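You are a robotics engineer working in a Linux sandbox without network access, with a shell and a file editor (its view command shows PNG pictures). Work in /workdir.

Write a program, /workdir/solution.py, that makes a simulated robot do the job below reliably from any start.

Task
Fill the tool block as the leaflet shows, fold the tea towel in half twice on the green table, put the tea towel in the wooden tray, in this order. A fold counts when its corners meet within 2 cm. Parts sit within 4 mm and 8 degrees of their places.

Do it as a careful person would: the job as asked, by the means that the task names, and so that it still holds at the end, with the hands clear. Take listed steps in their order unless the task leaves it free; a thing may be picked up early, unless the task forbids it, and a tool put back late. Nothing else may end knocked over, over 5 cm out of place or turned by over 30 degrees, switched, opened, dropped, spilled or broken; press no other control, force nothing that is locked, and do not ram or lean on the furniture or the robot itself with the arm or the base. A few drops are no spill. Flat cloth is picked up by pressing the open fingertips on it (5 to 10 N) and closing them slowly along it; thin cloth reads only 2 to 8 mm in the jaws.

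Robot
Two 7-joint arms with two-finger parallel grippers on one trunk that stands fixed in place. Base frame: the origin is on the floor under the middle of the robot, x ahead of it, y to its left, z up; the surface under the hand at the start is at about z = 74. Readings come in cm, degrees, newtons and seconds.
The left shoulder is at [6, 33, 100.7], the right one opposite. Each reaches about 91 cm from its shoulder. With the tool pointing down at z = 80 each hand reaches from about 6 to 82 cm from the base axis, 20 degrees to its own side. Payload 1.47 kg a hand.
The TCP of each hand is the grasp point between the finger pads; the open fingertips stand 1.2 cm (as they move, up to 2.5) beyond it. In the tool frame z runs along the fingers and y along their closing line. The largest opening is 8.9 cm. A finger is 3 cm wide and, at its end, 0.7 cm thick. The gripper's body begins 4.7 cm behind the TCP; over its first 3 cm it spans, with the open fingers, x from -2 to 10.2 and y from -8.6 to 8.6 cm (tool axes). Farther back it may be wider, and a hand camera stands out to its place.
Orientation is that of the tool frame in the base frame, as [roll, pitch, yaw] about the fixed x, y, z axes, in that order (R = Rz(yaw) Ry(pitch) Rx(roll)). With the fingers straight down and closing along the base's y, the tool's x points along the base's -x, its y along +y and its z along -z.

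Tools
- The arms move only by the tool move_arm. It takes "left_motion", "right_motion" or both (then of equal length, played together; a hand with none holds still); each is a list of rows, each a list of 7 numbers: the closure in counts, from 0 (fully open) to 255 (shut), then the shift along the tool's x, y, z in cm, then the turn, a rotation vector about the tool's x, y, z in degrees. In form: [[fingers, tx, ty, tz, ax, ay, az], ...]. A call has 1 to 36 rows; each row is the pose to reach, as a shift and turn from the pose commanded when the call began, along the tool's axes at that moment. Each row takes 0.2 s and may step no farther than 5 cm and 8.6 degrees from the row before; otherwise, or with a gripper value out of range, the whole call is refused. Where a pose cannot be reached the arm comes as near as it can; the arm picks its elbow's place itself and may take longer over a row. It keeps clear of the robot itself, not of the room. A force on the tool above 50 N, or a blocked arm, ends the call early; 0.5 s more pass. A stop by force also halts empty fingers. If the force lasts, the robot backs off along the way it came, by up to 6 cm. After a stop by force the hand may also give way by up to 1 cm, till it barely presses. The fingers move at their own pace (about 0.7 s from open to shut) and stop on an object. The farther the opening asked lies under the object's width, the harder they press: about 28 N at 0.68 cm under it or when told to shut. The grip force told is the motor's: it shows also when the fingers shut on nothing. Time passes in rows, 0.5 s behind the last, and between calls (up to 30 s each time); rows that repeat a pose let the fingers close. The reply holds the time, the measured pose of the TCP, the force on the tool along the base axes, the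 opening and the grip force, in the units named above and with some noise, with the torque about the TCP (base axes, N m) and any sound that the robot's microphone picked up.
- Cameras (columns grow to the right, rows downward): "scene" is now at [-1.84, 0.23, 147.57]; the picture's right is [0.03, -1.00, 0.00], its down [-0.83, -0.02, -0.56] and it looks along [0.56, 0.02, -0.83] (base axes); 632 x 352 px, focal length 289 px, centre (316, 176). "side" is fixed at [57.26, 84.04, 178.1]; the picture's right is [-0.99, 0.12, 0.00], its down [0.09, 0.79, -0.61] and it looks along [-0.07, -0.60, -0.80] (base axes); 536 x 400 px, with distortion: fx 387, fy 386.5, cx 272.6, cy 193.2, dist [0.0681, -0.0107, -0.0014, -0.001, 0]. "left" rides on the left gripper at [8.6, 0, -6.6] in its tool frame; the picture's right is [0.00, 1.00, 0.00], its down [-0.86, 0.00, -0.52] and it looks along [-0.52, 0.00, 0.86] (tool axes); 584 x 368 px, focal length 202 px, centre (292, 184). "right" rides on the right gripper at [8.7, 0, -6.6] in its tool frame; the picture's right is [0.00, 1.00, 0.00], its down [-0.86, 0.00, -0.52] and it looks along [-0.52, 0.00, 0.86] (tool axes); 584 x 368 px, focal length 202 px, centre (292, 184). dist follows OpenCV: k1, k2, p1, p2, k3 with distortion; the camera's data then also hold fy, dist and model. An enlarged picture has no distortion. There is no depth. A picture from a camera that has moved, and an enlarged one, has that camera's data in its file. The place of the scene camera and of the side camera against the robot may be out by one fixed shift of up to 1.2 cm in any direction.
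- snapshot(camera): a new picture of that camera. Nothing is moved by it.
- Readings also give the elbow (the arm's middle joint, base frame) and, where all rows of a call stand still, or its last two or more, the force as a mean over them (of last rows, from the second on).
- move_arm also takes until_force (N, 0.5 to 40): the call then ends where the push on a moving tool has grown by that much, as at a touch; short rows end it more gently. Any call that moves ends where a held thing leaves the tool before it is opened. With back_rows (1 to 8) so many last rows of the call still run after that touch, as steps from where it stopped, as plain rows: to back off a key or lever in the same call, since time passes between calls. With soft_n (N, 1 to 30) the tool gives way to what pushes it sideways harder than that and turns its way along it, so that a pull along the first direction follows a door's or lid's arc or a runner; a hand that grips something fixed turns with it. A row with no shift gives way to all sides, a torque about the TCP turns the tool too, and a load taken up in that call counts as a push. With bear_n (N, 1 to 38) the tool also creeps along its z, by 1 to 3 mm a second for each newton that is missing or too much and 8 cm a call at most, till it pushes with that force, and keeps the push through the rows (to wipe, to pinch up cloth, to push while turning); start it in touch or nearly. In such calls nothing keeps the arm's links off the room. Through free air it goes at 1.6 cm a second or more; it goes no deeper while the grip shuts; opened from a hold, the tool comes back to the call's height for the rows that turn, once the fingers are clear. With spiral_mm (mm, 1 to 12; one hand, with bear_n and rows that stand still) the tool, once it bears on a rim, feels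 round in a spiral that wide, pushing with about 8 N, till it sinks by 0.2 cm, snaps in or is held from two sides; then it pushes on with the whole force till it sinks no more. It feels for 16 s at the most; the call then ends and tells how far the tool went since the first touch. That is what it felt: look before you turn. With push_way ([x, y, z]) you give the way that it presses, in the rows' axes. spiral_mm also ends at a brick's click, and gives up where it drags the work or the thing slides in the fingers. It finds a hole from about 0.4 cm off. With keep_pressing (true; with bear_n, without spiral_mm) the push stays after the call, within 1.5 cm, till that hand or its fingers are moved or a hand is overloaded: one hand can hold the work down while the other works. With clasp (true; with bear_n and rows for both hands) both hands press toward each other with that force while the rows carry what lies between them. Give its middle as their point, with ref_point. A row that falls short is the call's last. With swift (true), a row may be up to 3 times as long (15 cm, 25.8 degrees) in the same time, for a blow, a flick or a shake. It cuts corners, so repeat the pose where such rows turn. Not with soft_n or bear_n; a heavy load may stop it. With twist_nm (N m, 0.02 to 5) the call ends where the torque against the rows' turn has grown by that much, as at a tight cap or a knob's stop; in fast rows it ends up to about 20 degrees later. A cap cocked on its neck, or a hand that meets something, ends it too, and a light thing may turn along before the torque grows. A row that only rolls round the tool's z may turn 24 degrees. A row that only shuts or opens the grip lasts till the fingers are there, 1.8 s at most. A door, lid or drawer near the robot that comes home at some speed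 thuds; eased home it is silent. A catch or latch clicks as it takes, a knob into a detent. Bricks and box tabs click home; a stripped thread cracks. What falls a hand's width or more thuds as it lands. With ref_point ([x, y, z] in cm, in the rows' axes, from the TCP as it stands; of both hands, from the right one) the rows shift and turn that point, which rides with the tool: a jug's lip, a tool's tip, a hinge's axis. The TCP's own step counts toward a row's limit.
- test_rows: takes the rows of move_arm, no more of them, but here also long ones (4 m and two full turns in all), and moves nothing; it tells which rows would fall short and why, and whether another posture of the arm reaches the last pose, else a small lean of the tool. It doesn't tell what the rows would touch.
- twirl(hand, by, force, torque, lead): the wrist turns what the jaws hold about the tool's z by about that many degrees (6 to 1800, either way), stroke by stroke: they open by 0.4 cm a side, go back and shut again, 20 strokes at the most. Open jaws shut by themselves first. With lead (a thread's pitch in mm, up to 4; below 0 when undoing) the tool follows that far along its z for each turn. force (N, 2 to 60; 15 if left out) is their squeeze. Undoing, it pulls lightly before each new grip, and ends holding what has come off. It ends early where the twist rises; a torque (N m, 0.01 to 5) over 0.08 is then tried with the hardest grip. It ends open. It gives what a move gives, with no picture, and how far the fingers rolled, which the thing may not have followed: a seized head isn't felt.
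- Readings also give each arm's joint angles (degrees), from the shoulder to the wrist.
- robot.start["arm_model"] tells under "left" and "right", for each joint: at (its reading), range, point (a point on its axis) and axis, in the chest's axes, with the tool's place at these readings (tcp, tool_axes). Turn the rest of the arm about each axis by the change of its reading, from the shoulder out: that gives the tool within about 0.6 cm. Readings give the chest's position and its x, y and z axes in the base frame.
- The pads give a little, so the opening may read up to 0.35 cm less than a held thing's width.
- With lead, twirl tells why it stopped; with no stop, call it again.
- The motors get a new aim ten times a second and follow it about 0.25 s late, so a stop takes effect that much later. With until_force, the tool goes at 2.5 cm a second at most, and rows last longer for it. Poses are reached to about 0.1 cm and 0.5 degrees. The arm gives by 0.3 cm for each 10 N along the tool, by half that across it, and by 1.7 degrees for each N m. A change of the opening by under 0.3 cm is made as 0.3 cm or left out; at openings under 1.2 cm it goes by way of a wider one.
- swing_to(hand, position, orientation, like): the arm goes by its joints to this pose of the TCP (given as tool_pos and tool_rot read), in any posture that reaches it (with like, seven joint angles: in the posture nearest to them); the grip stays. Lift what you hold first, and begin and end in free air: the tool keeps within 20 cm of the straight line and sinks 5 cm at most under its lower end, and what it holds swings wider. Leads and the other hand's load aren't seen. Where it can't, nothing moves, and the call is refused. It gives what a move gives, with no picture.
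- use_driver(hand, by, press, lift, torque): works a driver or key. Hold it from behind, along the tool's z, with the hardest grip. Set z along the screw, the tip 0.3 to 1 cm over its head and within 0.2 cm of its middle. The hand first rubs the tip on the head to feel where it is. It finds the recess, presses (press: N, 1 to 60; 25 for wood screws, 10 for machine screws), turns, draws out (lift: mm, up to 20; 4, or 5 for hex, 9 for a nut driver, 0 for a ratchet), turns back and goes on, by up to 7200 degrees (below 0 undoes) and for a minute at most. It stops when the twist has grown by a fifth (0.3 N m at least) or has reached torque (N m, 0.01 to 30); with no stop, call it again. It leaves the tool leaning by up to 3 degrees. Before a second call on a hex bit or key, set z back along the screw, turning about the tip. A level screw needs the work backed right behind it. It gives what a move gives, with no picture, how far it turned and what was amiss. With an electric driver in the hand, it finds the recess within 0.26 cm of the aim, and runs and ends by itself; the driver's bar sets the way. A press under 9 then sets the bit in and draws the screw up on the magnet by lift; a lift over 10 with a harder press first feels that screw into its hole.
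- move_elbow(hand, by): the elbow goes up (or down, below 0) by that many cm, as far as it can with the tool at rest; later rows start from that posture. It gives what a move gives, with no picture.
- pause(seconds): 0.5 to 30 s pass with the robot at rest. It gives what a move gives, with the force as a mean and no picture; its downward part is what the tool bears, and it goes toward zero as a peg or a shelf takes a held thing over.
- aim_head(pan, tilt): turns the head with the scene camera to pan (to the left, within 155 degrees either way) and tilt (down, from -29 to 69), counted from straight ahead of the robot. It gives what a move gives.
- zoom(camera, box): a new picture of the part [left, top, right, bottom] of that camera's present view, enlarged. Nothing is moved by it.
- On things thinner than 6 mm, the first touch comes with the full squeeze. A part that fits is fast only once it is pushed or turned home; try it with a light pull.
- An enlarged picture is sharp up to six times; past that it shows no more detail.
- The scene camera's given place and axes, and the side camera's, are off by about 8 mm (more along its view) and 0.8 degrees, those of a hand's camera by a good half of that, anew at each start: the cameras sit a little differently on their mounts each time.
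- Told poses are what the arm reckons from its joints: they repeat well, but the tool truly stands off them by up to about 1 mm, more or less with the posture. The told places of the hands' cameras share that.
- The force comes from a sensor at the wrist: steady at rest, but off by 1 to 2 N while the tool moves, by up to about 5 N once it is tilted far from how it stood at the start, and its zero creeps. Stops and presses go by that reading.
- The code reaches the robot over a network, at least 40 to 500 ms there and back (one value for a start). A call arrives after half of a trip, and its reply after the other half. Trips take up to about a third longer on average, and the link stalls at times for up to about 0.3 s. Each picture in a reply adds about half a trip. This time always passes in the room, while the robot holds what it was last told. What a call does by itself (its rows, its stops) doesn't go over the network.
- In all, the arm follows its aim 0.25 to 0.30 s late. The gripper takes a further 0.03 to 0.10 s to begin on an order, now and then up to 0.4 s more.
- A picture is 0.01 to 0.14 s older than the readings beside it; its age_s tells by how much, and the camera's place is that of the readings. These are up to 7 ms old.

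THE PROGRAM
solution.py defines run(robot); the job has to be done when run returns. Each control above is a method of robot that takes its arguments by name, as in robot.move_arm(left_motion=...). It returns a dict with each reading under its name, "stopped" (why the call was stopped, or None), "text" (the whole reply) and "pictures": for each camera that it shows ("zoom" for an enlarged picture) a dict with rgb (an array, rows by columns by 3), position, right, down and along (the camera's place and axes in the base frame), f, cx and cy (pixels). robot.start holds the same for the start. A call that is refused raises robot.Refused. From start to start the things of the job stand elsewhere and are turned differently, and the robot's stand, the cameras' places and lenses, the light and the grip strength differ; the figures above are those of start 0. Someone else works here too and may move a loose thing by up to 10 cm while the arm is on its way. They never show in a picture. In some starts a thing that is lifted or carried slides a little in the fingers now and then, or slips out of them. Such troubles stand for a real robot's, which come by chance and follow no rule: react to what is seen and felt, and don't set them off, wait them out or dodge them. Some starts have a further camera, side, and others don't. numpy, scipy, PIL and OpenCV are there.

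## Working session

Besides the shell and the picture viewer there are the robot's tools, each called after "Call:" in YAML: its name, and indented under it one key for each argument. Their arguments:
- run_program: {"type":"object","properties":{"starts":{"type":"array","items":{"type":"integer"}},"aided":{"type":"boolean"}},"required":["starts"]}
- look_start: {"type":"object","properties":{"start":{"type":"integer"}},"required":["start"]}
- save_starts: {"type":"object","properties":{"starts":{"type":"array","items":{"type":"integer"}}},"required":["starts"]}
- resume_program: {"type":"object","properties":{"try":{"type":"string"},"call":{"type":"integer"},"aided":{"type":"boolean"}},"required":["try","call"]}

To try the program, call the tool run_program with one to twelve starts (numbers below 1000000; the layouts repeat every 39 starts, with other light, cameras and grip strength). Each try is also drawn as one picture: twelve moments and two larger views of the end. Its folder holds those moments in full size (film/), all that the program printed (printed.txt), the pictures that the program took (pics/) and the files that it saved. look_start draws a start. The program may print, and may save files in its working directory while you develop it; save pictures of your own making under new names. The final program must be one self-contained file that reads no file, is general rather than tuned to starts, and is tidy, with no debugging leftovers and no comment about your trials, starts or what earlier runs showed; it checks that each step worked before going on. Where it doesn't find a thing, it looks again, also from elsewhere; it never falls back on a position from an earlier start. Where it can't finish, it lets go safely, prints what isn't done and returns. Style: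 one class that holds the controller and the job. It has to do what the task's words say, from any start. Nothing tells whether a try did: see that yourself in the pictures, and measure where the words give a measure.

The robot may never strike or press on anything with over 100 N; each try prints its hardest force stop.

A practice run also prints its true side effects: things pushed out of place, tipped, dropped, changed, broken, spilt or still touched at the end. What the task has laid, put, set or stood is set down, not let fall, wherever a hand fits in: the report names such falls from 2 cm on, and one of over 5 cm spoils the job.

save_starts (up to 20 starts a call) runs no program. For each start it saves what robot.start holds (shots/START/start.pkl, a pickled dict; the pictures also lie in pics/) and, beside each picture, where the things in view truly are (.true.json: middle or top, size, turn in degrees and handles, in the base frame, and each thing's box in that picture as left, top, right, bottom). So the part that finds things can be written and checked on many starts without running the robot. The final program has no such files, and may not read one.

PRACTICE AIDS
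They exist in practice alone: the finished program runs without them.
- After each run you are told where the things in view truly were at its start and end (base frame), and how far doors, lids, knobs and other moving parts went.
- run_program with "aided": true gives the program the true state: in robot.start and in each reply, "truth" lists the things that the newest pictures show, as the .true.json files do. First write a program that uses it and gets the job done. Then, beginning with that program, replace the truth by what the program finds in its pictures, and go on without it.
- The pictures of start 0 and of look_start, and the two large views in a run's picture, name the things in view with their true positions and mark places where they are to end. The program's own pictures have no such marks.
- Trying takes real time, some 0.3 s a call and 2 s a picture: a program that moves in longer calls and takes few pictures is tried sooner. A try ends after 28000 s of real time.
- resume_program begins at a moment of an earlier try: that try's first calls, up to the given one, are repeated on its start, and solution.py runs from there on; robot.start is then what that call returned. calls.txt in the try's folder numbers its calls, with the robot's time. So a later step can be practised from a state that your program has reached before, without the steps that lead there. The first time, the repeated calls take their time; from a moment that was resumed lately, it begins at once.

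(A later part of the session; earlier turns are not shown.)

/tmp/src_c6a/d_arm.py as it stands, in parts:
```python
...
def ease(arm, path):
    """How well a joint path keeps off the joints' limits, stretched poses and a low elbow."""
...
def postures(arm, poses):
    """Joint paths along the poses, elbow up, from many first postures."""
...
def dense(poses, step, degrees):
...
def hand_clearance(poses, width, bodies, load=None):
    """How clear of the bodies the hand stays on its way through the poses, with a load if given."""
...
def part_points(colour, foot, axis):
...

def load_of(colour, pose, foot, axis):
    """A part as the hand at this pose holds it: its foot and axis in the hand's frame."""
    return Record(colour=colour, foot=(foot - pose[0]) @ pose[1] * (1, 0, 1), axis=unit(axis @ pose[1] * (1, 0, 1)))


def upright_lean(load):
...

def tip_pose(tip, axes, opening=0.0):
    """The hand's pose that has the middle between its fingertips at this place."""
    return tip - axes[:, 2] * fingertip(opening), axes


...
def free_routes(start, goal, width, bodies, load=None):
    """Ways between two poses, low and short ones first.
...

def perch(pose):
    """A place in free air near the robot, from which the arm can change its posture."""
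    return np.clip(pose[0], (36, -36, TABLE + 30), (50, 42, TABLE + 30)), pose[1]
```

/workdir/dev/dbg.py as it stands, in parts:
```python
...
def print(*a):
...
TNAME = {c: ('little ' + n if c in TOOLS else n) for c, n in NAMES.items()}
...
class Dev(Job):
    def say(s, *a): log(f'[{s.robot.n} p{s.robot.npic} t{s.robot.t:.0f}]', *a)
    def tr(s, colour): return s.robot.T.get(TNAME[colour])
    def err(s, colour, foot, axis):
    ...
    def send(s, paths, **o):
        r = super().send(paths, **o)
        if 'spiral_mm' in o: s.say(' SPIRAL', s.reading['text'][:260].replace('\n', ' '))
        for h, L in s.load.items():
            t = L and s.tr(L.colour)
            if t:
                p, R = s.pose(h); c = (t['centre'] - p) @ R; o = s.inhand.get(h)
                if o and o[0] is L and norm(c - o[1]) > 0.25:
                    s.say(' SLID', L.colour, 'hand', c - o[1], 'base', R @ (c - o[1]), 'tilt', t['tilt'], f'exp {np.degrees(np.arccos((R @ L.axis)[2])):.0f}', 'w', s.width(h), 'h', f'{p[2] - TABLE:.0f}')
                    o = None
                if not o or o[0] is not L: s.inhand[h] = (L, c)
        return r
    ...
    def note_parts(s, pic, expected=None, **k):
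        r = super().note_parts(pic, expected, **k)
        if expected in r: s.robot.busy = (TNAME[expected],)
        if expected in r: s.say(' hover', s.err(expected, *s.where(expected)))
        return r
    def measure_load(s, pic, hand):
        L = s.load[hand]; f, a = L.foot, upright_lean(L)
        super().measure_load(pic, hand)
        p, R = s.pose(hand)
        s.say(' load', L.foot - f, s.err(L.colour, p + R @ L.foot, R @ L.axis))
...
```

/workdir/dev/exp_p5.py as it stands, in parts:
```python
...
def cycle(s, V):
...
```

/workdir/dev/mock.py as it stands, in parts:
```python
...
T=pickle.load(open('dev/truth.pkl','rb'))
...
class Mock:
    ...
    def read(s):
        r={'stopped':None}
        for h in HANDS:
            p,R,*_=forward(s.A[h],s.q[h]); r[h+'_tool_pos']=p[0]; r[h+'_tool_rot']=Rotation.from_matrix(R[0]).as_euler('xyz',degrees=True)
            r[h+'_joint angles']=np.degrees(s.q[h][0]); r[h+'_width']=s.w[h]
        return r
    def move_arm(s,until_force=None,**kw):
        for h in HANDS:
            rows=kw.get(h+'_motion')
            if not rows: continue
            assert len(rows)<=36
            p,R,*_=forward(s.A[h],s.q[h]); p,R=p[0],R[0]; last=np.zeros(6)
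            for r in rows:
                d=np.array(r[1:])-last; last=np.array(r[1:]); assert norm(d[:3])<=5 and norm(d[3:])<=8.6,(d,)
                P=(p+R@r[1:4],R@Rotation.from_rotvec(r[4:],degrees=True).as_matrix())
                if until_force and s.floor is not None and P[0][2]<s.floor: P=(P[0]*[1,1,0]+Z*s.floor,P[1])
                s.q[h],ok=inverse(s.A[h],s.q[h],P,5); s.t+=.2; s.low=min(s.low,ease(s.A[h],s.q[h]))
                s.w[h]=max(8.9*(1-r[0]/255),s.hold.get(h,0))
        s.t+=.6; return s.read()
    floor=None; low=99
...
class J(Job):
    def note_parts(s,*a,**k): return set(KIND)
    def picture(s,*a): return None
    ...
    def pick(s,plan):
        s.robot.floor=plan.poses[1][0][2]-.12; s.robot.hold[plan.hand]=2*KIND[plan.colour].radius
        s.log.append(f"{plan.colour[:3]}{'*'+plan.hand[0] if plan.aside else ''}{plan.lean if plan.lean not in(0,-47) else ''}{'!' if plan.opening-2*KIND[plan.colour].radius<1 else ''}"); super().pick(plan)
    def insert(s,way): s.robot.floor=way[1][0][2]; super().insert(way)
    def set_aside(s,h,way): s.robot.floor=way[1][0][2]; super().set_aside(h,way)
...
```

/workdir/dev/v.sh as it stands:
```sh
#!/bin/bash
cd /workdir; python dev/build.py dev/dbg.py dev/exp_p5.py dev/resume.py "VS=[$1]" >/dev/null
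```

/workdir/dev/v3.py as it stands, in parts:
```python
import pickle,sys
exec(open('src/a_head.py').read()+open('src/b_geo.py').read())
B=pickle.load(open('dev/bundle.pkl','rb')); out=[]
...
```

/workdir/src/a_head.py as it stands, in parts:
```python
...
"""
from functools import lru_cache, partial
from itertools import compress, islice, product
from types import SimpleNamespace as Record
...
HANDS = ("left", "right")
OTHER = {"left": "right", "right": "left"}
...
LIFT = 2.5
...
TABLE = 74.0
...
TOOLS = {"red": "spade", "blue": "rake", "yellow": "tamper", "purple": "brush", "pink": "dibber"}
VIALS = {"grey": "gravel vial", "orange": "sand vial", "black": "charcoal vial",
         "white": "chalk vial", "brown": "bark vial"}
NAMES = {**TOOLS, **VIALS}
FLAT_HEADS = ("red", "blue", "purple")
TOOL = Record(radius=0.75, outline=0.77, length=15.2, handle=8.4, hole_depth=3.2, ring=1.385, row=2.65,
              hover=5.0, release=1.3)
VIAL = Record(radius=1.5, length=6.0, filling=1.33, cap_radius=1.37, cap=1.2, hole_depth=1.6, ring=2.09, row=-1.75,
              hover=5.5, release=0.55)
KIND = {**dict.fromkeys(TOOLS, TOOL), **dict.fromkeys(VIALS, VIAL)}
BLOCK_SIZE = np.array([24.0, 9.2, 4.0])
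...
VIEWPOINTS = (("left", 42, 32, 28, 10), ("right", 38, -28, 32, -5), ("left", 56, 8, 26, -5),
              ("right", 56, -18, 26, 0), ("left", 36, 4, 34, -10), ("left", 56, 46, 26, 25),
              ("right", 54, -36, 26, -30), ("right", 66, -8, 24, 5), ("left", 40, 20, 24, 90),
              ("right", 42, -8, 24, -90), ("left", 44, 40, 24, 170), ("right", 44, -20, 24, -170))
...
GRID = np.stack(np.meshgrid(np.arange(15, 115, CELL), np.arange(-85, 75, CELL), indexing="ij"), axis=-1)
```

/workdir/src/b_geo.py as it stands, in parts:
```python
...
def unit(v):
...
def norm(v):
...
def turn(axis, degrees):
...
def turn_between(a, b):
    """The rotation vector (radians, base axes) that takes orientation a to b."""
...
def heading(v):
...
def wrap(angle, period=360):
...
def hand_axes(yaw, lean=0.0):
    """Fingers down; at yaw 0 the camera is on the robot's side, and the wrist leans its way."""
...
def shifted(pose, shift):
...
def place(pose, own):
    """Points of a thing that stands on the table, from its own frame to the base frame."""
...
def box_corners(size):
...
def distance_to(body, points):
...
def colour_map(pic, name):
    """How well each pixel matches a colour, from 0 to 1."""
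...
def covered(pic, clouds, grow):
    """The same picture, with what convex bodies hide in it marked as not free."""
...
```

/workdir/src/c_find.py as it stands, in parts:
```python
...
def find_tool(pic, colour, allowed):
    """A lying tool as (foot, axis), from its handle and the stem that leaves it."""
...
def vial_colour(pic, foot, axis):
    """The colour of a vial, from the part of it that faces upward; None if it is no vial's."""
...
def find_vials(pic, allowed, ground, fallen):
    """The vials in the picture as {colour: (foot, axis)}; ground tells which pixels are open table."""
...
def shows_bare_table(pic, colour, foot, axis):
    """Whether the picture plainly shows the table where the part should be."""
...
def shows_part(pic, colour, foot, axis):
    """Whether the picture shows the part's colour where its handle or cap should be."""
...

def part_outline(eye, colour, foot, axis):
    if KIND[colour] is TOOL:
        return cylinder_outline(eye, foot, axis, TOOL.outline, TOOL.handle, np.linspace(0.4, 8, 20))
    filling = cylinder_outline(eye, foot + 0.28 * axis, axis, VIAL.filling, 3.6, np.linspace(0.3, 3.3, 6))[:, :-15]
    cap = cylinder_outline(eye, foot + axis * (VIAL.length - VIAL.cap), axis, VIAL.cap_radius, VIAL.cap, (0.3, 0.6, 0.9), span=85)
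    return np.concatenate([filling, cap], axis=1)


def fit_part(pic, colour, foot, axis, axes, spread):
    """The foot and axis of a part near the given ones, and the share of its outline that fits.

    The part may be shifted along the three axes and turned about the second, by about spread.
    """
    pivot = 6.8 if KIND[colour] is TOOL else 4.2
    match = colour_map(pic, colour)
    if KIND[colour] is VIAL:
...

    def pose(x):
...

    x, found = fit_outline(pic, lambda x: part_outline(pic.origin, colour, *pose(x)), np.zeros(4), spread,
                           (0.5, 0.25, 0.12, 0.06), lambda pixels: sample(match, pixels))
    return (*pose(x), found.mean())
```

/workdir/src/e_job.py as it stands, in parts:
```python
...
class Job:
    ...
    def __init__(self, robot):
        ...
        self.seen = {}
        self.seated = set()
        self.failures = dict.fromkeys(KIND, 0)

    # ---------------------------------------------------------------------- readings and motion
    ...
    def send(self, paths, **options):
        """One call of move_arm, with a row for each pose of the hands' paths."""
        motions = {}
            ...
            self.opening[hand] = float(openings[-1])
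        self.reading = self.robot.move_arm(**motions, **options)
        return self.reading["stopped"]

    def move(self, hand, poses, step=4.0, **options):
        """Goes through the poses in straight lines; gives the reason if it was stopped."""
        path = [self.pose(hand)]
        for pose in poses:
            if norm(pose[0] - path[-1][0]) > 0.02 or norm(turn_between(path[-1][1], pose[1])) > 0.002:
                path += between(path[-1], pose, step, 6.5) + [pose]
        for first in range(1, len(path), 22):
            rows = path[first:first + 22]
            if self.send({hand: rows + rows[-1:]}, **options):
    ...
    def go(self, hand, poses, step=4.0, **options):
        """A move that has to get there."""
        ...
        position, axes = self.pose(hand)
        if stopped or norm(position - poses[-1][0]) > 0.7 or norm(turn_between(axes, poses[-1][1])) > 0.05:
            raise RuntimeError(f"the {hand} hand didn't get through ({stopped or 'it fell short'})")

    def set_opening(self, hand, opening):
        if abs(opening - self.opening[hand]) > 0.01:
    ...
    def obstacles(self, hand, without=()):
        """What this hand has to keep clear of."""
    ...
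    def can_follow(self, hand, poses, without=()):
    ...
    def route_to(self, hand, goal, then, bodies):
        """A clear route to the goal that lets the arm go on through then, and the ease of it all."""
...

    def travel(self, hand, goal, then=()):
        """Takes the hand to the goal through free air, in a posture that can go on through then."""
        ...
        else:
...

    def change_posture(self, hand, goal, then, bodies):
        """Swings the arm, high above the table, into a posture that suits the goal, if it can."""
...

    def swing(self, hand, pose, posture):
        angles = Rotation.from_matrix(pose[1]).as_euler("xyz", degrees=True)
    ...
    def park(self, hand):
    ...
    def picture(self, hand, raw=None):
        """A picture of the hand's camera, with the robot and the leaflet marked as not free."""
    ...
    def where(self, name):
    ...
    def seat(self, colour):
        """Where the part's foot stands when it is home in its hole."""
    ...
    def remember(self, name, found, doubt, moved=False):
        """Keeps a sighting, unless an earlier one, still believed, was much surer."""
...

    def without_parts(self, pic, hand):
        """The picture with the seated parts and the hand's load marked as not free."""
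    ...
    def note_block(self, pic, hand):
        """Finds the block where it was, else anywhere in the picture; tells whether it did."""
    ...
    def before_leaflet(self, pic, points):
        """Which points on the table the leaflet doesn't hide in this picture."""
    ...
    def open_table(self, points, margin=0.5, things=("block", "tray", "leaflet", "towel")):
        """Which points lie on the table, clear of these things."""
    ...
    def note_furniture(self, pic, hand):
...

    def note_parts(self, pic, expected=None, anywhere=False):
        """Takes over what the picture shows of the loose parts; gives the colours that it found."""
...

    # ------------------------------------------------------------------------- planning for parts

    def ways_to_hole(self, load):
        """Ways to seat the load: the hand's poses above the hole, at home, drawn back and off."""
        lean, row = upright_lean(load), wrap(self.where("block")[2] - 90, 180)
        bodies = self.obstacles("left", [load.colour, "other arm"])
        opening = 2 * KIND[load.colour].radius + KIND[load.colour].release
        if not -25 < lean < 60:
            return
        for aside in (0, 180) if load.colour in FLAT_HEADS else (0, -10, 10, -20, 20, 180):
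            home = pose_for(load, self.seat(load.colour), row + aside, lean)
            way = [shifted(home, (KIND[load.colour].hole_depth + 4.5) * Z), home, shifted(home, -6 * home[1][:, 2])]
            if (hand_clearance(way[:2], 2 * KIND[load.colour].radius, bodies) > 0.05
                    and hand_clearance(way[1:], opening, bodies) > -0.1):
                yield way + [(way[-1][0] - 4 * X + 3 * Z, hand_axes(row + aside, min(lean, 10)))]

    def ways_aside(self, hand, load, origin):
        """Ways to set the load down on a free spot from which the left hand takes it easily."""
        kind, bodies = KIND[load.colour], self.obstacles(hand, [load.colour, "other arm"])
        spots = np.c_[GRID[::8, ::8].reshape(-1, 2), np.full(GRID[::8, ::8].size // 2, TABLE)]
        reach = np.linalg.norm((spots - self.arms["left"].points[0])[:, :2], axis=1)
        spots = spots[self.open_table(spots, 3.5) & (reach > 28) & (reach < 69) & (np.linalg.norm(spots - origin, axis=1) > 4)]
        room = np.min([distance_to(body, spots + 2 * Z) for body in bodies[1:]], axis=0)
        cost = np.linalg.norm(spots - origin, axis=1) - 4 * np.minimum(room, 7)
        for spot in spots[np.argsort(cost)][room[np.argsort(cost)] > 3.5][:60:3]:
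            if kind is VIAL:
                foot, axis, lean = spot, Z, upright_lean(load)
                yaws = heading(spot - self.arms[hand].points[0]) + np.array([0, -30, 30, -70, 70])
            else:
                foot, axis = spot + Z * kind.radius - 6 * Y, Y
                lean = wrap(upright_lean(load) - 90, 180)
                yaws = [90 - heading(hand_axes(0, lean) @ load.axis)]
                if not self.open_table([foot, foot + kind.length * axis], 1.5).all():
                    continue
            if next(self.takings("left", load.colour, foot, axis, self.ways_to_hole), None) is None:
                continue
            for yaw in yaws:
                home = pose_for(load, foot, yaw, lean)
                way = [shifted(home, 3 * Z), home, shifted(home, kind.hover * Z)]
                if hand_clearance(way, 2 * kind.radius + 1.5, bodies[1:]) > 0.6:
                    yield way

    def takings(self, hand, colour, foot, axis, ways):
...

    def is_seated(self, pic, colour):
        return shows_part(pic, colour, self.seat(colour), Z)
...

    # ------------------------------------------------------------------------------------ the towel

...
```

```bash
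cd /workdir; cp -r src /tmp/src_c7a; python - <<'EOF'
import re
def sub(f, a, b):
    s=open(f).read(); assert s.count(a)==1,(f,s.count(a),a[:60]); open(f,'w').write(s.replace(a,b))
def between(f, a, b, new):
    s=open(f).read(); i=s.index(a); j=s.index(b,i); open(f,'w').write(s[:i]+new+s[j:])
A,C,D,E='src/a_head.py','src/c_find.py','src/d_arm.py','src/e_job.py'
sub(A,'''from functools import lru_cache, partial
from itertools import compress, islice, product''','''from collections import Counter
from functools import lru_cache, partial
from itertools import compress, cycle, islice, product''')
sub(A,'''              hover=5.0, release=1.3)''','''              grip=5.8, gap=0.13, hover=5.0, release=1.3)''')
sub(A,'''              hover=5.5, release=0.55)''','''              grip=3.4, gap=0.45, hover=5.5, release=0.55)''')
between(D,'def load_of(','def tip_pose(','''def grip_width(colour, own_axis):
    """How wide a part is between the fingers, given its axis in the hand's frame."""
    return KIND[colour].length if abs(own_axis[1]) > 0.7 else 2 * KIND[colour].radius


def load_of(colour, pose, foot, axis):
    """A part as the hand at this pose holds it.

    Its foot and axis are in the hand's frame. At lean the hand holds it upright, which is of use
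    only if it can_stand; with the axes level the hand holds it as it lay, pointing along x.
    """
    width = grip_width(colour, axis @ pose[1])
    endwise = width == KIND[colour].length
    own = unit(axis @ pose[1] * (Y if endwise else X + Z))
    lean = float(np.degrees(np.arctan2(-own[0], -own[2])))
    return Record(colour=colour, width=width, axis=own, foot=(foot - pose[0]) @ pose[1] * (X + Z) - own * Y * width / 2,
                  lean=lean, can_stand=not endwise and -25 < lean < 60, level=turn(Z, -heading(axis)) @ pose[1])


def pose_for(load, foot, axes):
    """The hand's pose that has the load's foot at this place."""
    return foot - axes @ load.foot, axes


def grasp_pose(colour, foot, axis, yaw, lean):
    """The hand's pose that takes a part: a standing one by its upper half, a lying one from the table up."""
    kind, axes = KIND[colour], hand_axes(yaw, lean)
    width = grip_width(colour, axis @ axes)
    tip = foot + axis * (width / 2 if width == kind.length else kind.grip)
    if axis[2] < 0.7:
        tip[2] = TABLE + kind.gap + 1.6 * abs(np.sin(np.radians(lean)))
    return tip_pose(tip, axes, width)


def grasp_angles(colour, axis, outward):
    """The (yaw, lean) pairs that can take a part, likeliest first; outward is its heading from the shoulder."""
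    if axis[2] > 0.7:
        pairs = product((0, -20, 20, -40, 40, -65, 65, -90, 90, -135, 135, 180), (0, 15, 30, 40, 48))
        return [(outward + aside, lean) for aside, lean in sorted(pairs, key=lambda p: abs(p[0]) + 1.5 * p[1])]
    pairs = [(0, -47), (0, -52), (0, -42), (0, -35), (0, 0), (0, -20), (180, 0)]
    if KIND[colour] is VIAL:
        pairs += [(0, 25), (0, 45), (180, 25), (180, 45), *product((90, -90), (0, 25, 45))]
    return [(heading(axis) + aside, lean) for aside, lean in pairs]


''')
sub(D,'''def perch(pose):''','''def split_route(route, distance):
    """A route from its first pose on, in two parts; the second begins so far from its end."""
    for k in range(1, len(route)):
        for pose in between(route[k - 1], route[k], 1, 180):
            if norm(pose[0] - route[-1][0]) < distance:
                return [*route[1:k], pose], route[k:]
    return route[1:], []


def viewpoints():
    """The round of viewpoints without end, each time a little different."""
    chance = np.random.default_rng(0)
    yield from VIEWPOINTS
    for hand, *view in cycle(VIEWPOINTS):
        yield hand, *(view + chance.uniform(-1, 1, 4) * (6, 8, 4, 30))


def perch(pose):''')
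sub(C,'''def part_outline(''','''def find_again(pic, colour, foot, axis):
    """A part that is expected close to this pose, as (foot, axis); None if its outline doesn't show there."""
    foot, axis, share = fit_part(pic, colour, foot, axis, np.array([X, Z, Y]), (0.5, 0.01, 0.5, 5))
    plain = vial_colour(pic, foot, axis) == colour if KIND[colour] is VIAL else shows_part(pic, colour, foot, axis)
    return (foot, axis) if share > 0.4 and plain else None


def part_outline(''')

sub(E,'''        self.seated = set()
        self.failures = dict.fromkeys(KIND, 0)
''','''        self.seated, self.offered = set(), set()  # parts in their holes, and those that have been over them
        self.failures = Counter()
        self.viewpoints, self.leads = viewpoints(), []  # where to look from; the leads come first
        self.unfound = set()
        self.hindered = set()
        self.troubles = (RuntimeError, robot.Refused, LookupError, ValueError, cv2.error)
''')
sub(E,'''        self.reading = self.robot.move_arm(**motions, **options)
        return self.reading["stopped"]
''','''        self.reading = self.robot.move_arm(**motions, **options)
        self.check_loads()
        return self.reading["stopped"]

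    def check_loads(self):
        for hand, load in self.load.items():
            if load and self.width(hand) < load.width - 0.6:
                self.load[hand] = None
                self.lose(load.colour, self.pose(hand)[0])
                raise RuntimeError(f"the {NAMES[load.colour]} slipped out of the fingers")
''')
between(E,'    def travel(','    def change_posture(','''    def travel(self, hand, goal, then=(), watch=None):
        """Takes the hand to the goal through free air, in a posture that can go on through then.

        watch is called while the hand is still well short of the goal.
        """
        bodies = self.obstacles(hand)
        route, merit = self.route_to(hand, goal, then, bodies)
        if route and merit < 45 and not self.load[hand]:
            best = max((ease(self.arms[hand], path) for path in postures(self.arms[hand], [goal, *then])), default=0)
            wanting = merit < best - 15
        else:
            wanting = route is None
        if wanting or hand in self.hindered:
            self.hindered.discard(hand)
            self.change_posture(hand, goal, then, bodies)
            route = self.route_to(hand, goal, then, bodies)[0]
        if route is None:
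            self.back_off(hand)
            raise RuntimeError(f"the {hand} hand has no clear way")
        step = 3.0 if self.load[hand] else 4.5
        if watch:
            first, route = split_route([self.pose(hand), *route], 15)
            self.go(hand, first, step)
            watch()
        self.go(hand, route, step)

    def back_off(self, hand):
        """Draws a hand that is down among the things gently back along its fingers."""
        position, axes = self.pose(hand)
        if position[2] < TABLE + 20:
            self.move(hand, [(position - 4 * axes[:, 2] + Z, axes)], 0.5, until_force=6)

''')
sub(E,'''        if stopped or norm(position - poses[-1][0]) > 0.7 or norm(turn_between(axes, poses[-1][1])) > 0.05:
''','''        if stopped or norm(position - poses[-1][0]) > 0.7 or norm(turn_between(axes, poses[-1][1])) > 0.05:
            if not options:
                self.hindered.add(hand)
''')
sub(E,'''    def without_parts(self''','''    def lose(self, name, spot):
        """Notes that a thing has to be looked for, first from around this spot."""
        if name in self.seen:
            self.seen[name].doubt = np.inf
        hand = "left" if spot[1] > -8 else "right"
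        outward = heading(spot - self.arms[hand].points[0])
        for back, height, aside in ((3, 21, 0), (3, 17, 55), (3, 17, -55), (14, 20, 0), (-9, 20, 0), (4, 19, 160)):
            x, y = spot[:2] - back * turn(Z, outward)[:2, 0]
            self.leads.append((hand, x, y, height, outward + aside * self.arms[hand].side))

    def without_parts(self''')
between(E,'    def note_parts(','    # ------------------------------------------------------------------------- planning','''    def loose_parts(self):
        return [colour for colour in KIND if colour not in self.seated
                and all(not load or load.colour != colour for load in self.load.values())]

    def note_parts(self, pic, expected=None):
        """Takes over what the picture shows of the loose parts; tells whether it found the expected one.

        Once a part has given trouble, it may also lie on the towel or, if it is a vial, on its side.
        """
        loose = self.loose_parts()
        strays = {colour for colour in loose if self.failures[colour]}

        def allowed(points):
            things = ["block", "tray", "leaflet"] + ([] if strays else ["towel"])
            return self.open_table(points, -0.3, things) & self.before_leaflet(pic, points)

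        ground = sum(colour_map(pic, name) for name in ("green", "paper", "stripe")[:3 if strays else 1])
        found = find_vials(pic, allowed, ground, bool(strays & VIALS.keys())) if VIALS.keys() & loose else {}
        found.update({colour: find_tool(pic, colour, allowed) for colour in TOOLS.keys() & loose})
        if expected and not found.get(expected):
            found[expected] = find_again(pic, expected, *self.where(expected))
        for colour in loose:
            if colour in self.seen and shows_bare_table(pic, colour, *self.where(colour)):
                if not found.get(colour):
                    self.lose(colour, self.where(colour)[0])
                del self.seen[colour]
            if found.get(colour):
                self.remember(colour, found[colour], max(norm(found[colour][0] - pic.origin), 25), colour == expected)
            elif colour in self.offered & self.missing():
                home = find_again(pic, colour, self.seat(colour), Z)
                if home and norm(home[0] - self.seat(colour)) < 0.5:
                    self.seated.add(colour)
        return bool(found.get(expected))

    def missing(self):
        wanted = ["near edge", "right edge", "leaflet", "block", "tray", "towel", *self.loose_parts()]
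        return {name for name in wanted if name not in self.seen or self.seen[name].doubt == np.inf}

    def look_from(self, hand, x, y, height, yaw):
        """A picture from this viewpoint, or from as near it as the hand can get."""
        if abs(self.pose(OTHER[hand])[0][1] - y) < 36:
            self.park(OTHER[hand])
        self.rise(hand)
        spot, bodies = np.array([x, y, TABLE + height]), self.obstacles(hand)
        inward = unit((np.array([35, 10 * self.arms[hand].side, 0]) - spot) * (X + Y))
        goals = ((spot + back * inward + back * Z / 2, hand_axes(yaw)) for back in range(0, 25, 4))
        goal = next((goal for goal in goals if hand_clearance([goal], 3.0, bodies, self.load[hand]) > 1.5
                     and self.can_follow(hand, [goal])), None)
        if goal is None:
            raise RuntimeError(f"the {hand} hand has no room there")
        self.set_opening(hand, 0.0)
        self.travel(hand, goal)
        return self.picture(hand)

    def survey(self, least=0):
        """Looks from one place after another, so many at the least, till what went missing is found."""
        for count in range(len(self.leads) + len(VIEWPOINTS)):
            if count >= least and self.missing() <= self.unfound:
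                break
            if count == 6:
                self.failures.update(self.missing())
            hand, *view = self.leads.pop(0) if self.leads else next(self.viewpoints)
            try:
                pic = self.look_from(hand, *view)
            except self.troubles as trouble:
                print(f"Leaving out a viewpoint: {trouble}.")
                continue
            self.note_furniture(pic, hand)
            self.note_parts(pic)
        self.leads, self.unfound = [], self.missing()

''')
between(E,'    def ways_to_hole(','    # ------------------------------------------------------------------------------------ the towel','''    def ways_to_hole(self, load):
        """Ways to seat the load: the hand's poses above the hole, at home, drawn back and off."""
        if not load.can_stand:
            return
        kind, row = KIND[load.colour], wrap(self.where("block")[2] - 90, 180)
        bodies = self.obstacles("left", [load.colour, "other arm"])
        for aside in (0, 180) if load.colour in FLAT_HEADS else (0, -10, 10, -20, 20, 180):
            home = pose_for(load, self.seat(load.colour), hand_axes(row + aside, load.lean))
            way = [shifted(home, (kind.hole_depth + 4.5) * Z), home, shifted(home, -6 * home[1][:, 2])]
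            if (hand_clearance(way[:2], load.width, bodies) > 0.05
                    and hand_clearance(way[1:], load.width + kind.release, bodies) > -0.1):
                yield way + [(way[-1][0] - 4 * X + 3 * Z, hand_axes(row + aside, min(load.lean, 10)))]

    def free_spots(self, origin, bodies):
        """Roomy spots on the table within the left hand's easy reach, those near the origin first."""
        spots = np.c_[GRID[::8, ::8].reshape(-1, 2), np.full(GRID[::8, ::8].size // 2, TABLE)]
        reach = np.linalg.norm((spots - self.arms["left"].points[0])[:, :2], axis=1)
        way = np.linalg.norm((spots - origin)[:, :2], axis=1)
        room = np.min([distance_to(body, spots + 2 * Z) for body in bodies], axis=0)
        good = self.open_table(spots, 3.5) & (reach > 28) & (reach < 69) & (spots[:, 1] > -10) & (way > 4) & (room > 3.5)
        return spots[good][np.argsort((way - 4 * np.minimum(room, 7))[good])][:60:3]

    def ways_aside(self, hand, load, origin):
        """Ways to set the load down where it is taken more easily; a vial upright, if this grasp allows it."""
        def upright(next_load):
            return [[]] if next_load.can_stand else []

        kind, bodies = KIND[load.colour], self.obstacles(hand, [load.colour, "other arm"])[1:]
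        for spot in self.free_spots(origin, bodies):
            if kind is VIAL and load.can_stand:
                outward = heading(spot - self.arms[hand].points[0])
                choices = [(spot, Z, [hand_axes(outward + aside, load.lean) for aside in (0, -30, 30, -70, 70)])]
            else:
                turns = [turn(Z, yaw) for yaw in ((90,) if kind is TOOL else (90, 180, -120))]
                choices = [(spot + kind.radius * Z - 0.4 * kind.length * t @ X, t @ X, [t @ load.level]) for t in turns]
            for foot, axis, turns in choices:
                onward = upright if kind is VIAL and not load.can_stand else self.ways_to_hole
                if (not self.open_table([foot, foot + kind.length * axis], 1.5).all()
                        or next(self.takings("left", load.colour, foot, axis, onward), None) is None):
                    continue
                for axes in turns:
                    home = pose_for(load, foot, axes)
                    way = [shifted(home, 3 * Z), home, shifted(home, kind.hover * Z)]
                    if hand_clearance(way, load.width + 1.5, bodies) > 0.6:
                        yield way

    def takings(self, hand, colour, foot, axis, ways):
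        """Grasps of a part, roomiest first, each with the poses that go on through one of ways(load)."""
        bodies, shoulder = self.obstacles(hand, [colour, "other arm"])[1:], self.arms[hand].points[0]
        grasps, onward = [], {}
        for yaw, lean in grasp_angles(colour, axis, heading(foot - shoulder)):
            pose = grasp_pose(colour, foot, axis, yaw, lean)
            if norm(pose[0] - 24.7 * pose[1][:, 2] - shoulder) < 72:
                grasps.append((yaw, lean, pose, load_of(colour, pose, foot, axis)))
        for spare, needed in ((1.9, 0.7), (1.3, 0.3), (0.8, 0.0)):
            for yaw, lean, pose, load in grasps:
                hover, hold = shifted(pose, KIND[colour].hover * Z), (lean, *load.axis.round(1))
                if onward.get(hold) == [] or hand_clearance([hover, pose], load.width + spare, bodies) < needed:
                    continue
                if hold not in onward:
                    onward[hold] = list(islice(ways(load), 3))
                for way in onward[hold]:
                    yield Record(hand=hand, colour=colour, yaw=yaw, lean=lean, opening=load.width + spare, load=load,
                                 poses=[hover, pose, shifted(pose, LIFT * Z)], way=way)

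    def plan(self, colour, aside=False):
        """A way to take the part and seat it, or else to set it aside; after failures, another one."""
        foot, axis = self.where(colour)
        hands = sorted(HANDS, key=lambda hand: norm(foot - self.arms[hand].points[0]) - 12 * (hand == "left"))
        skip = 3 * (self.failures[colour] // 3 % 3)
        for hand in hands if aside else ["left"]:
            bodies = self.obstacles(hand, [colour, "other arm"])
            ways = partial(self.ways_aside, hand, origin=foot) if aside else self.ways_to_hole
            for plan in islice(self.takings(hand, colour, foot, axis, ways), skip, 60):
                if not self.can_follow(hand, plan.poses + plan.way, [colour]):
                    continue
                for route in islice(free_routes(plan.poses[-1], plan.way[0], plan.load.width, bodies, plan.load), 2):
                    if self.can_follow(hand, plan.poses + route + plan.way, [colour]):
                        plan.poses, plan.aside = plan.poses + route + plan.way, aside
                        return plan
        return None

    def next_plan(self):
        """The plan for the next part, or for one that stands in its way."""
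        known = [colour for colour in self.loose_parts() if colour not in self.missing()]
        due = [colour for colour in known if colour in TOOLS or self.seated >= TOOLS.keys()]
        due.sort(key=lambda colour: norm(self.where(colour)[0] - self.seat("yellow")) + 100 * (self.failures[colour] // 2))
        near = [colour for colour in known if colour not in due
                and any(norm(self.where(colour)[0] - self.where(other)[0]) < 12 for other in due)]
        for aside, colours in ((False, due), (True, due + near)):
            for colour in colours:
                plan = self.plan(colour, aside)
                if plan:
                    return plan
        for colour in due:
            self.failures[colour] += 1
            self.lose(colour, self.where(colour)[0])
        raise RuntimeError("no part that is due can be taken" if due else "no part that is due is in sight")

    # -------------------------------------------------------------------------- filling the block

    def make_room(self, hand, poses):
        """Parks the other hand if it is anywhere near these poses."""
        other = self.pose(OTHER[hand])[0]
        if min(norm((pose[0] - other)[:2]) for pose in dense([self.pose(hand), *poses], 5, 180)) < 42:
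            self.park(OTHER[hand])

    def rise(self, hand):
        """Lifts a hand that is down at the table straight up."""
        if self.pose(hand)[0][2] < TABLE + 5:
            self.move(hand, [shifted(self.pose(hand), 4 * Z)], 1.0, until_force=8)

    def pick(self, plan):
        """Takes the part and lifts it; where it turns out to lie otherwise, it leaves it for a new plan."""
        hand, colour, kind = plan.hand, plan.colour, KIND[plan.colour]
        planned_axis = self.where(colour)[1]
        self.make_room(hand, plan.poses)
        self.rise(hand)
        self.set_opening(hand, min(plan.opening, self.opening[hand]))
        self.travel(hand, plan.poses[0], plan.poses[1:])
        self.set_opening(hand, plan.opening)
        if not self.note_parts(self.picture(hand), colour):
            if colour in self.seen:
                self.lose(colour, plan.poses[1][0])
            raise RuntimeError(f"the {NAMES[colour]} isn't where it was seen")
        foot, axis = self.where(colour)
        yaw = plan.yaw + (wrap(heading(axis) - heading(planned_axis)) if axis[2] < 0.7 else 0)
        grasp = grasp_pose(colour, foot, axis, yaw, plan.lean)
        hover = shifted(grasp, kind.hover * Z)
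        if (norm(grasp[0] - plan.poses[1][0]) > 1.5 or axis @ planned_axis < 0.99
                or hand_clearance([hover, grasp], plan.opening, self.obstacles(hand, [colour])[1:]) < 0):
            return
        self.go(hand, [hover])
        self.go(hand, [shifted(grasp, 0.6 * Z * (kind is TOOL))], 0.5, until_force=4)
        if kind is TOOL:
            self.move(hand, [shifted(grasp, -0.9 * Z)], 0.15, until_force=4)
            self.move(hand, [shifted(self.pose(hand), kind.gap * Z)])
        self.set_opening(hand, plan.load.width + 0.4)
        self.set_opening(hand, 0.0)
        if abs(self.width(hand) - plan.load.width) > 0.35:
            self.set_opening(hand, plan.opening)
            self.lose(colour, foot)
            raise RuntimeError(f"the fingers didn't close on the {NAMES[colour]}")
        del self.seen[colour]
        self.load[hand] = Record(**vars(load_of(colour, self.pose(hand), foot, axis)), aside=plan.aside, tries=0)
        self.go(hand, [shifted(self.pose(hand), LIFT * Z)], 1.0)
        self.measure_load(self.picture(hand), hand)

    def measure_load(self, pic, hand):
        """Looks whether the part sits in the fingers as it was taken, and notes where it has slid to."""
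        (position, axes), load = self.pose(hand), self.load[hand]
        foot, axis = position + axes @ load.foot, axes @ load.axis
        clouds = [part_points(colour, self.seat(colour), Z) for colour in self.seated]
        pic = covered(pic, [c[(c - pic.origin) @ pic.axes[2] < (foot - pic.origin) @ pic.axes[2]] for c in clouds], 0.4)
        near, _, near_share = fit_part(pic, load.colour, foot, axis, axes, (0.15, 0.05, 0.15, 0.01), (0.15, 0.08))
        far, _, far_share = fit_part(pic, load.colour, foot, axis, axes, (0.5, 0.1, 0.5, 0.01))
        if far_share > max(0.45, near_share + 0.15):
            load.foot = load.foot + (far - foot) @ axes
        elif near_share > 0.28 and norm(near - foot) < 0.3:
            load.foot = load.foot + (near - foot) @ axes / 2

    def watch_block(self, hand):
        before = self.where("block")
        self.note_block(self.picture(hand), hand)
        if np.ptp([place(pose, box_corners(BLOCK_SIZE)) for pose in (before, self.where("block"))], axis=0).max() > 1.2:
            raise RuntimeError("the block has been moved")

    def insert(self, hand, way):
        """Carries the load over its hole, aims it by sight, sets it in and lets go."""
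        load = self.load[hand]
        colour, kind = load.colour, KIND[load.colour]
        aside = heading(way[1][1] @ Y) - 90 - self.where("block")[2]
        self.make_room(hand, way)
        self.travel(hand, way[0], way[1:], partial(self.watch_block, hand))
        self.offered.add(colour)
        for look in range(4):
            pic = self.picture(hand)
            if not look:
                self.measure_load(pic, hand)
            if not self.note_block(pic, hand):
                self.lose("block", self.where("block")[:3])
                self.back_off(hand)
                raise RuntimeError("the block isn't in sight")
            home = pose_for(load, self.seat(colour), hand_axes(self.where("block")[2] + aside, load.lean))
            above = shifted(home, (kind.hole_depth + 0.7) * Z)
            miss = above[0] - self.pose(hand)[0]
            if norm(miss[:2]) > 2:
                return
            if self.move(hand, [shifted(above, max(-miss[2], 0) * Z), above], 1.0, until_force=5) or norm(miss) < 0.25:
                break
        if not self.set_in(hand, home):
            load.tries += 1
            self.move(hand, [shifted(above, 3 * Z)], 0.5, until_force=15)
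            raise RuntimeError(f"the {NAMES[colour]} didn't go into its hole")
        self.let_go(hand, load.width + kind.release)
        self.seated.add(colour)
        self.move(hand, [shifted(self.pose(hand), -6 * home[1][:, 2])], 1.5)

    def set_in(self, hand, home):
        """Lowers the load into its hole, feeling round for it on the rim; tells whether it stands on the hole's floor."""
        def height():
            return self.pose(hand)[0][2] - home[0][2]

        push = {"bear_n": 8, "push_way": (-Z @ self.pose(hand)[1]).tolist()}
        if not self.move(hand, [shifted(home, -0.7 * Z)], 0.3, until_force=5):
            return False
        if height() > 0.5:
            self.send({hand: [self.pose(hand)] * 8}, **push)
        if height() > KIND[self.load[hand].colour].hole_depth - 0.35:
            self.send({hand: [self.pose(hand)] * 3}, spiral_mm=6, **push)
        return -0.9 < height() < 0.8

    def let_go(self, hand, opening):
        self.load[hand] = None
        self.set_opening(hand, opening)

    def set_aside(self, hand, way):
        self.make_room(hand, way)
        self.travel(hand, way[0], way[1:])
        self.measure_load(self.picture(hand), hand)
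        self.set_down(hand, 4.0)

    def set_down(self, hand, depth):
        """Lowers the load till it touches, by so much at most, lets go and lifts the hand."""
        load = self.load[hand]
        self.move(hand, [shifted(self.pose(hand), -depth * Z)], 0.3, until_force=4)
        position, axes = self.pose(hand)
        self.let_go(hand, load.width + 1.5)
        self.remember(load.colour, (position + axes @ load.foot, axes @ load.axis), 40, True)
        self.go(hand, [shifted((position, axes), KIND[load.colour].hover * Z)], 1.5)

    def deliver(self, hand):
        """Seats the load; where that can't be done from this grasp, sets it down for another."""
        def feasible(ways):
            return next((way for way in islice(ways, 12) if self.can_follow(hand, way)), None)

        load, (position, axes) = self.load[hand], self.pose(hand)
        way = None if load.aside or load.tries > 1 else feasible(self.ways_to_hole(load))
        if way:
            self.insert(hand, way)
            return
        way = feasible(self.ways_aside(hand, load, position + axes @ load.foot))
        if way is None:
            load.tries = 0
            raise RuntimeError(f"there is no free spot for the {NAMES[load.colour]}")
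        self.set_aside(hand, way)

    def block_is_full(self):
        """Looks over the block; a part that doesn't show in its hole but on the table is due again."""
        x, y, yaw = self.where("block")[:3]
        pic = self.look_from("left", x - 4, y, 27, wrap(yaw - 90, 180))
        self.note_block(pic, "left")
        doubtful = {colour for colour in KIND if not shows_part(pic, colour, self.seat(colour), Z)}
        self.seated -= doubtful
        self.note_parts(pic)
        self.seated |= doubtful - self.seen.keys()
        return not self.loose_parts()

    def fill_block(self):
        setbacks = 0
        for _ in range(150):
            hand, colour = next((hand for hand in HANDS if self.load[hand]), None), None
            try:
                if not hand or "block" in self.missing():
                    self.survey()
                if "block" in self.missing():
                    raise RuntimeError("the block isn't in sight")
                if hand and self.load[hand]:
                    colour = self.load[hand].colour
                    self.deliver(hand)
                elif self.loose_parts():
                    plan = self.next_plan()
                    colour = plan.colour
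                    self.pick(plan)
                elif self.block_is_full():
                    return
            except self.troubles as trouble:
                print(f"Trying again: {trouble}.")
                self.failures[colour] += 1
                self.unfound = set()
                setbacks += 1
                if setbacks > 24:
                    break
        raise RuntimeError("the tool block isn't filled")

''')
sub(C,'def fit_part(pic, colour, foot, axis, axes, spread):','def fit_part(pic, colour, foot, axis, axes, spread, reaches=(0.5, 0.25, 0.12, 0.06)):')
sub(C,'''np.zeros(4), spread,
                           (0.5, 0.25, 0.12, 0.06), lambda''','''np.zeros(4), spread,
                           reaches, lambda''')
# dev wrappers
G='dev/dbg.py'
sub(G,'''        r = super().note_parts(pic, expected, **k)
        if expected in r: s.robot.busy = (TNAME[expected],)
        if expected in r: s.say(' hover', s.err(expected, *s.where(expected)))
''','''        m = s.missing(); r = super().note_parts(pic, expected, **k)
        if r: s.robot.busy = (TNAME[expected],); s.say(' hover', s.err(expected, *s.where(expected)))
        for c in (m - s.missing()) & KIND.keys():
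            if s.failures[c]: s.say(' refound', c, *(['in hole'] if c in s.seated else [*s.where(c), s.err(c, *s.where(c))]))
''')
sub(G,"f, a = L.foot, upright_lean(L)","f = L.foot")
between(G,'    def is_seated(','    def swing(','''    def insert(s, hand, way):
        c = s.load[hand].colour; super().insert(hand, way); t = s.robot.T.get('tool block')
        if c in s.seated: s.say(' seated', s.err(c, s.seat(c), Z), f"dyaw {wrap(s.tr(c)['yaw'] - t['yaw'], 180):.0f}" if t and c in TOOLS else '')
    def look_from(s, *a):
        if s.seated or s.failures: s.say(' look', a[0], np.array(a[1:]).round(), s.missing())
        return super().look_from(*a)
''')
sub(G,"        if 'spiral_mm' in o: s.say(' SPIRAL', s.reading['text'][:260].replace('\\n', ' '))\n","        if 'spiral_mm' in o: s.say(' SPIRAL', s.reading['text'][:200].replace('\\n', ' '))\n        elif 'push_way' in o: s.say(' PUSH', s.pose('left')[0] - paths['left'][0][0])\n")
M='dev/mock.py'
sub(M,"def note_parts(s,*a,**k): return set(KIND)","def note_parts(s,*a,**k): return True\n    def watch_block(s,*a): pass\n    def block_is_full(s): s.look_from('left',s.where('block')[0]-4,s.where('block')[1],27,wrap(s.where('block')[2]-90,180)); return True")
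sub(M,"s.robot.floor=plan.poses[1][0][2]-.12; s.robot.hold[plan.hand]=2*KIND[plan.colour].radius","s.robot.floor=plan.poses[1][0][2]-.12; s.robot.hold[plan.hand]=plan.load.width")
sub(M,"plan.opening-2*KIND[plan.colour].radius<1","plan.opening-plan.load.width<1")
sub(M,"def insert(s,way): s.robot.floor=way[1][0][2]; super().insert(way)","def insert(s,h,way): s.robot.floor=way[1][0][2]; super().insert(h,way)")
sub(M,"P[0][2]<s.floor: P=(P[0]*[1,1,0]+Z*s.floor,P[1])","P[0][2]<s.floor: P=(P[0]*[1,1,0]+Z*s.floor,P[1]); stop='touch'")
sub(M,"        for h in HANDS:\n            rows=kw","        stop=None\n        for h in HANDS:\n            rows=kw")
sub(M,"s.t+=.6; return s.read()","s.t+=.6; return {**s.read(),'stopped':stop}")
EOF
export OMP_NUM_THREADS=1 OPENBLAS_NUM_THREADS=1
(python dev/mock.py $(seq 0 19) > /tmp/m1.txt 2>&1 & python dev/mock.py $(seq 20 38) > /tmp/m2.txt 2>&1; wait); cat /tmp/m1.txt /tmp/m2.txt
```

```text
0 ok sim 361 cpu 19 sw 5 ease 31 pin-35 yel red pur blu bro gre bla15 whi*l40 whi ora*l40 ora {}
1 ok sim 307 cpu 17 sw 2 ease 33 yel! pin red pur blu whi15 bro15 ora gre30 bla30 {}
2 ok sim 399 cpu 33 sw 5 ease 28 pin-42 yel red pur blu ora whi15 gre*l30 gre bro*l30 bro15 bla*r30 bla {}
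3 ok sim 354 cpu 23 sw 2 ease 38 pin! red yel pur blu whi gre ora15 bla*l40 bla bro*r15 bro {}
4 ok sim 326 cpu 18 sw 3 ease 41 pin-42 red! yel pur! blu red whi gre bro ora bla*l15 bla {'the left hand has no clear way.': 2}
5 ok sim 303 cpu 12 sw 2 ease 47 pin yel red pur blu whi bro15 gre ora15 bla40 {}
6 ok sim 315 cpu 14 sw 3 ease 32 pin yel! red! pur blu bla whi bro ora15 gre40 {}
7 ok sim 302 cpu 6 sw 1 ease 50 pin yel red pur blu whi gre ora bro bla {}
8 ok sim 311 cpu 9 sw 3 ease 28 pin yel red pur blu gre bla bro ora whi30 {}
9 ok sim 299 cpu 6 sw 2 ease 20 pin-42 yel red pur blu gre bla bro15 ora whi40 {}
10 ok sim 339 cpu 8 sw 3 ease 40 yel! pin-42 red pur blu bro gre ora30 whi40 bla*r15 bla {}
11 ok sim 366 cpu 9 sw 2 ease 29 pin yel red pur blu bro gre whi*l15 whi bla*l40 bla ora*r ora {}
12 ok sim 302 cpu 11 sw 2 ease 49 pin yel red pur blu whi bro gre15 ora15 bla30 {}
13 ok sim 327 cpu 8 sw 5 ease 28 pin yel red pur blu bro ora whi15 bla40 gre15 {}
14 ok sim 307 cpu 7 sw 3 ease 33 pin yel red pur blu bro whi15 gre bla30 ora30 {}
15 ok sim 305 cpu 11 sw 2 ease 27 pin-42 yel red pur blu whi ora15 bla gre bro30 {}
16 ok sim 334 cpu 7 sw 3 ease 23 pin yel red pur blu bla30 whi ora30 bro40 gre*r15 gre {}
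17 ok sim 335 cpu 11 sw 2 ease 35 yel pin! red blu pur bro whi15 gre bla15 ora*l30 ora {}
18 ok sim 309 cpu 7 sw 2 ease 46 pin yel red pur blu whi gre bla bro ora30 {}
19 ok sim 336 cpu 10 sw 6 ease 24 pin-35 yel! red pur blu gre bro whi15 bla ora15 {}
20 ok sim 386 cpu 19 sw 3 ease 18 pin yel red pur blu bro whi*l15 whi bla*l30 bla ora*l48 ora gre*r gre {}
21 ok sim 305 cpu 19 sw 3 ease 43 pin yel red pur blu gre15 ora bro bla15 whi15 {}
22 ok sim 309 cpu 14 sw 3 ease 24 pin yel red-42 pur blu whi ora bro gre40 bla30 {}
23 ok sim 307 cpu 15 sw 2 ease 48 pin-42 yel red pur blu gre ora bro30 whi bla30 {}
24 ok sim 304 cpu 14 sw 2 ease 26 yel pin red pur blu bro gre15 whi15 bla48! ora40 {}
25 ok sim 359 cpu 17 sw 2 ease 29 pin! yel red pur blu bro whi ora*l15 ora bla*l15 bla gre*l30 gre {}
26 ok sim 297 cpu 11 sw 2 ease 30 pin yel red pur blu gre whi ora bro30 bla30 {}
27 ok sim 313 cpu 14 sw 2 ease 49 yel pin-42 red pur blu bro ora bla whi15 gre30 {}
28 ok sim 313 cpu 8 sw 2 ease 41 pin yel red pur blu-52 gre bro whi bla15 ora {}
29 ok sim 313 cpu 8 sw 3 ease 37 pin-35 yel red pur blu whi ora gre15 bro40 bla15 {}
30 ok sim 307 cpu 7 sw 3 ease 30 pin! yel red pur blu bro gre whi ora15 bla {}
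31 ok sim 306 cpu 8 sw 3 ease 50 pin yel red pur blu gre bro15 ora whi30 bla15 {}
32 ok sim 366 cpu 9 sw 4 ease 35 pin yel red pur blu gre whi15 bro15 ora*r30 ora bla*r15 bla {}
33 ok sim 307 cpu 7 sw 1 ease 51 pin yel! red pur blu whi bla ora bro gre {}
34 ok sim 415 cpu 45 sw 4 ease 27 pin! yel red pur blu bro bla*l bla gre*l15 gre ora*l40 ora*l ora whi*r15 whi15 {}
35 ok sim 312 cpu 7 sw 3 ease 29 pin yel red pur blu ora bro whi15 gre30 bla40 {}
36 ok sim 315 cpu 7 sw 3 ease 26 pin-42 yel! red pur blu bro ora bla whi15 gre30 {}
37 ok sim 303 cpu 6 sw 3 ease 39 pin yel red pur blu whi gre bla ora15 bro {}
38 ok sim 318 cpu 7 sw 3 ease 46 pin-35! yel red pur blu bro gre bla15 whi ora15 {}
```

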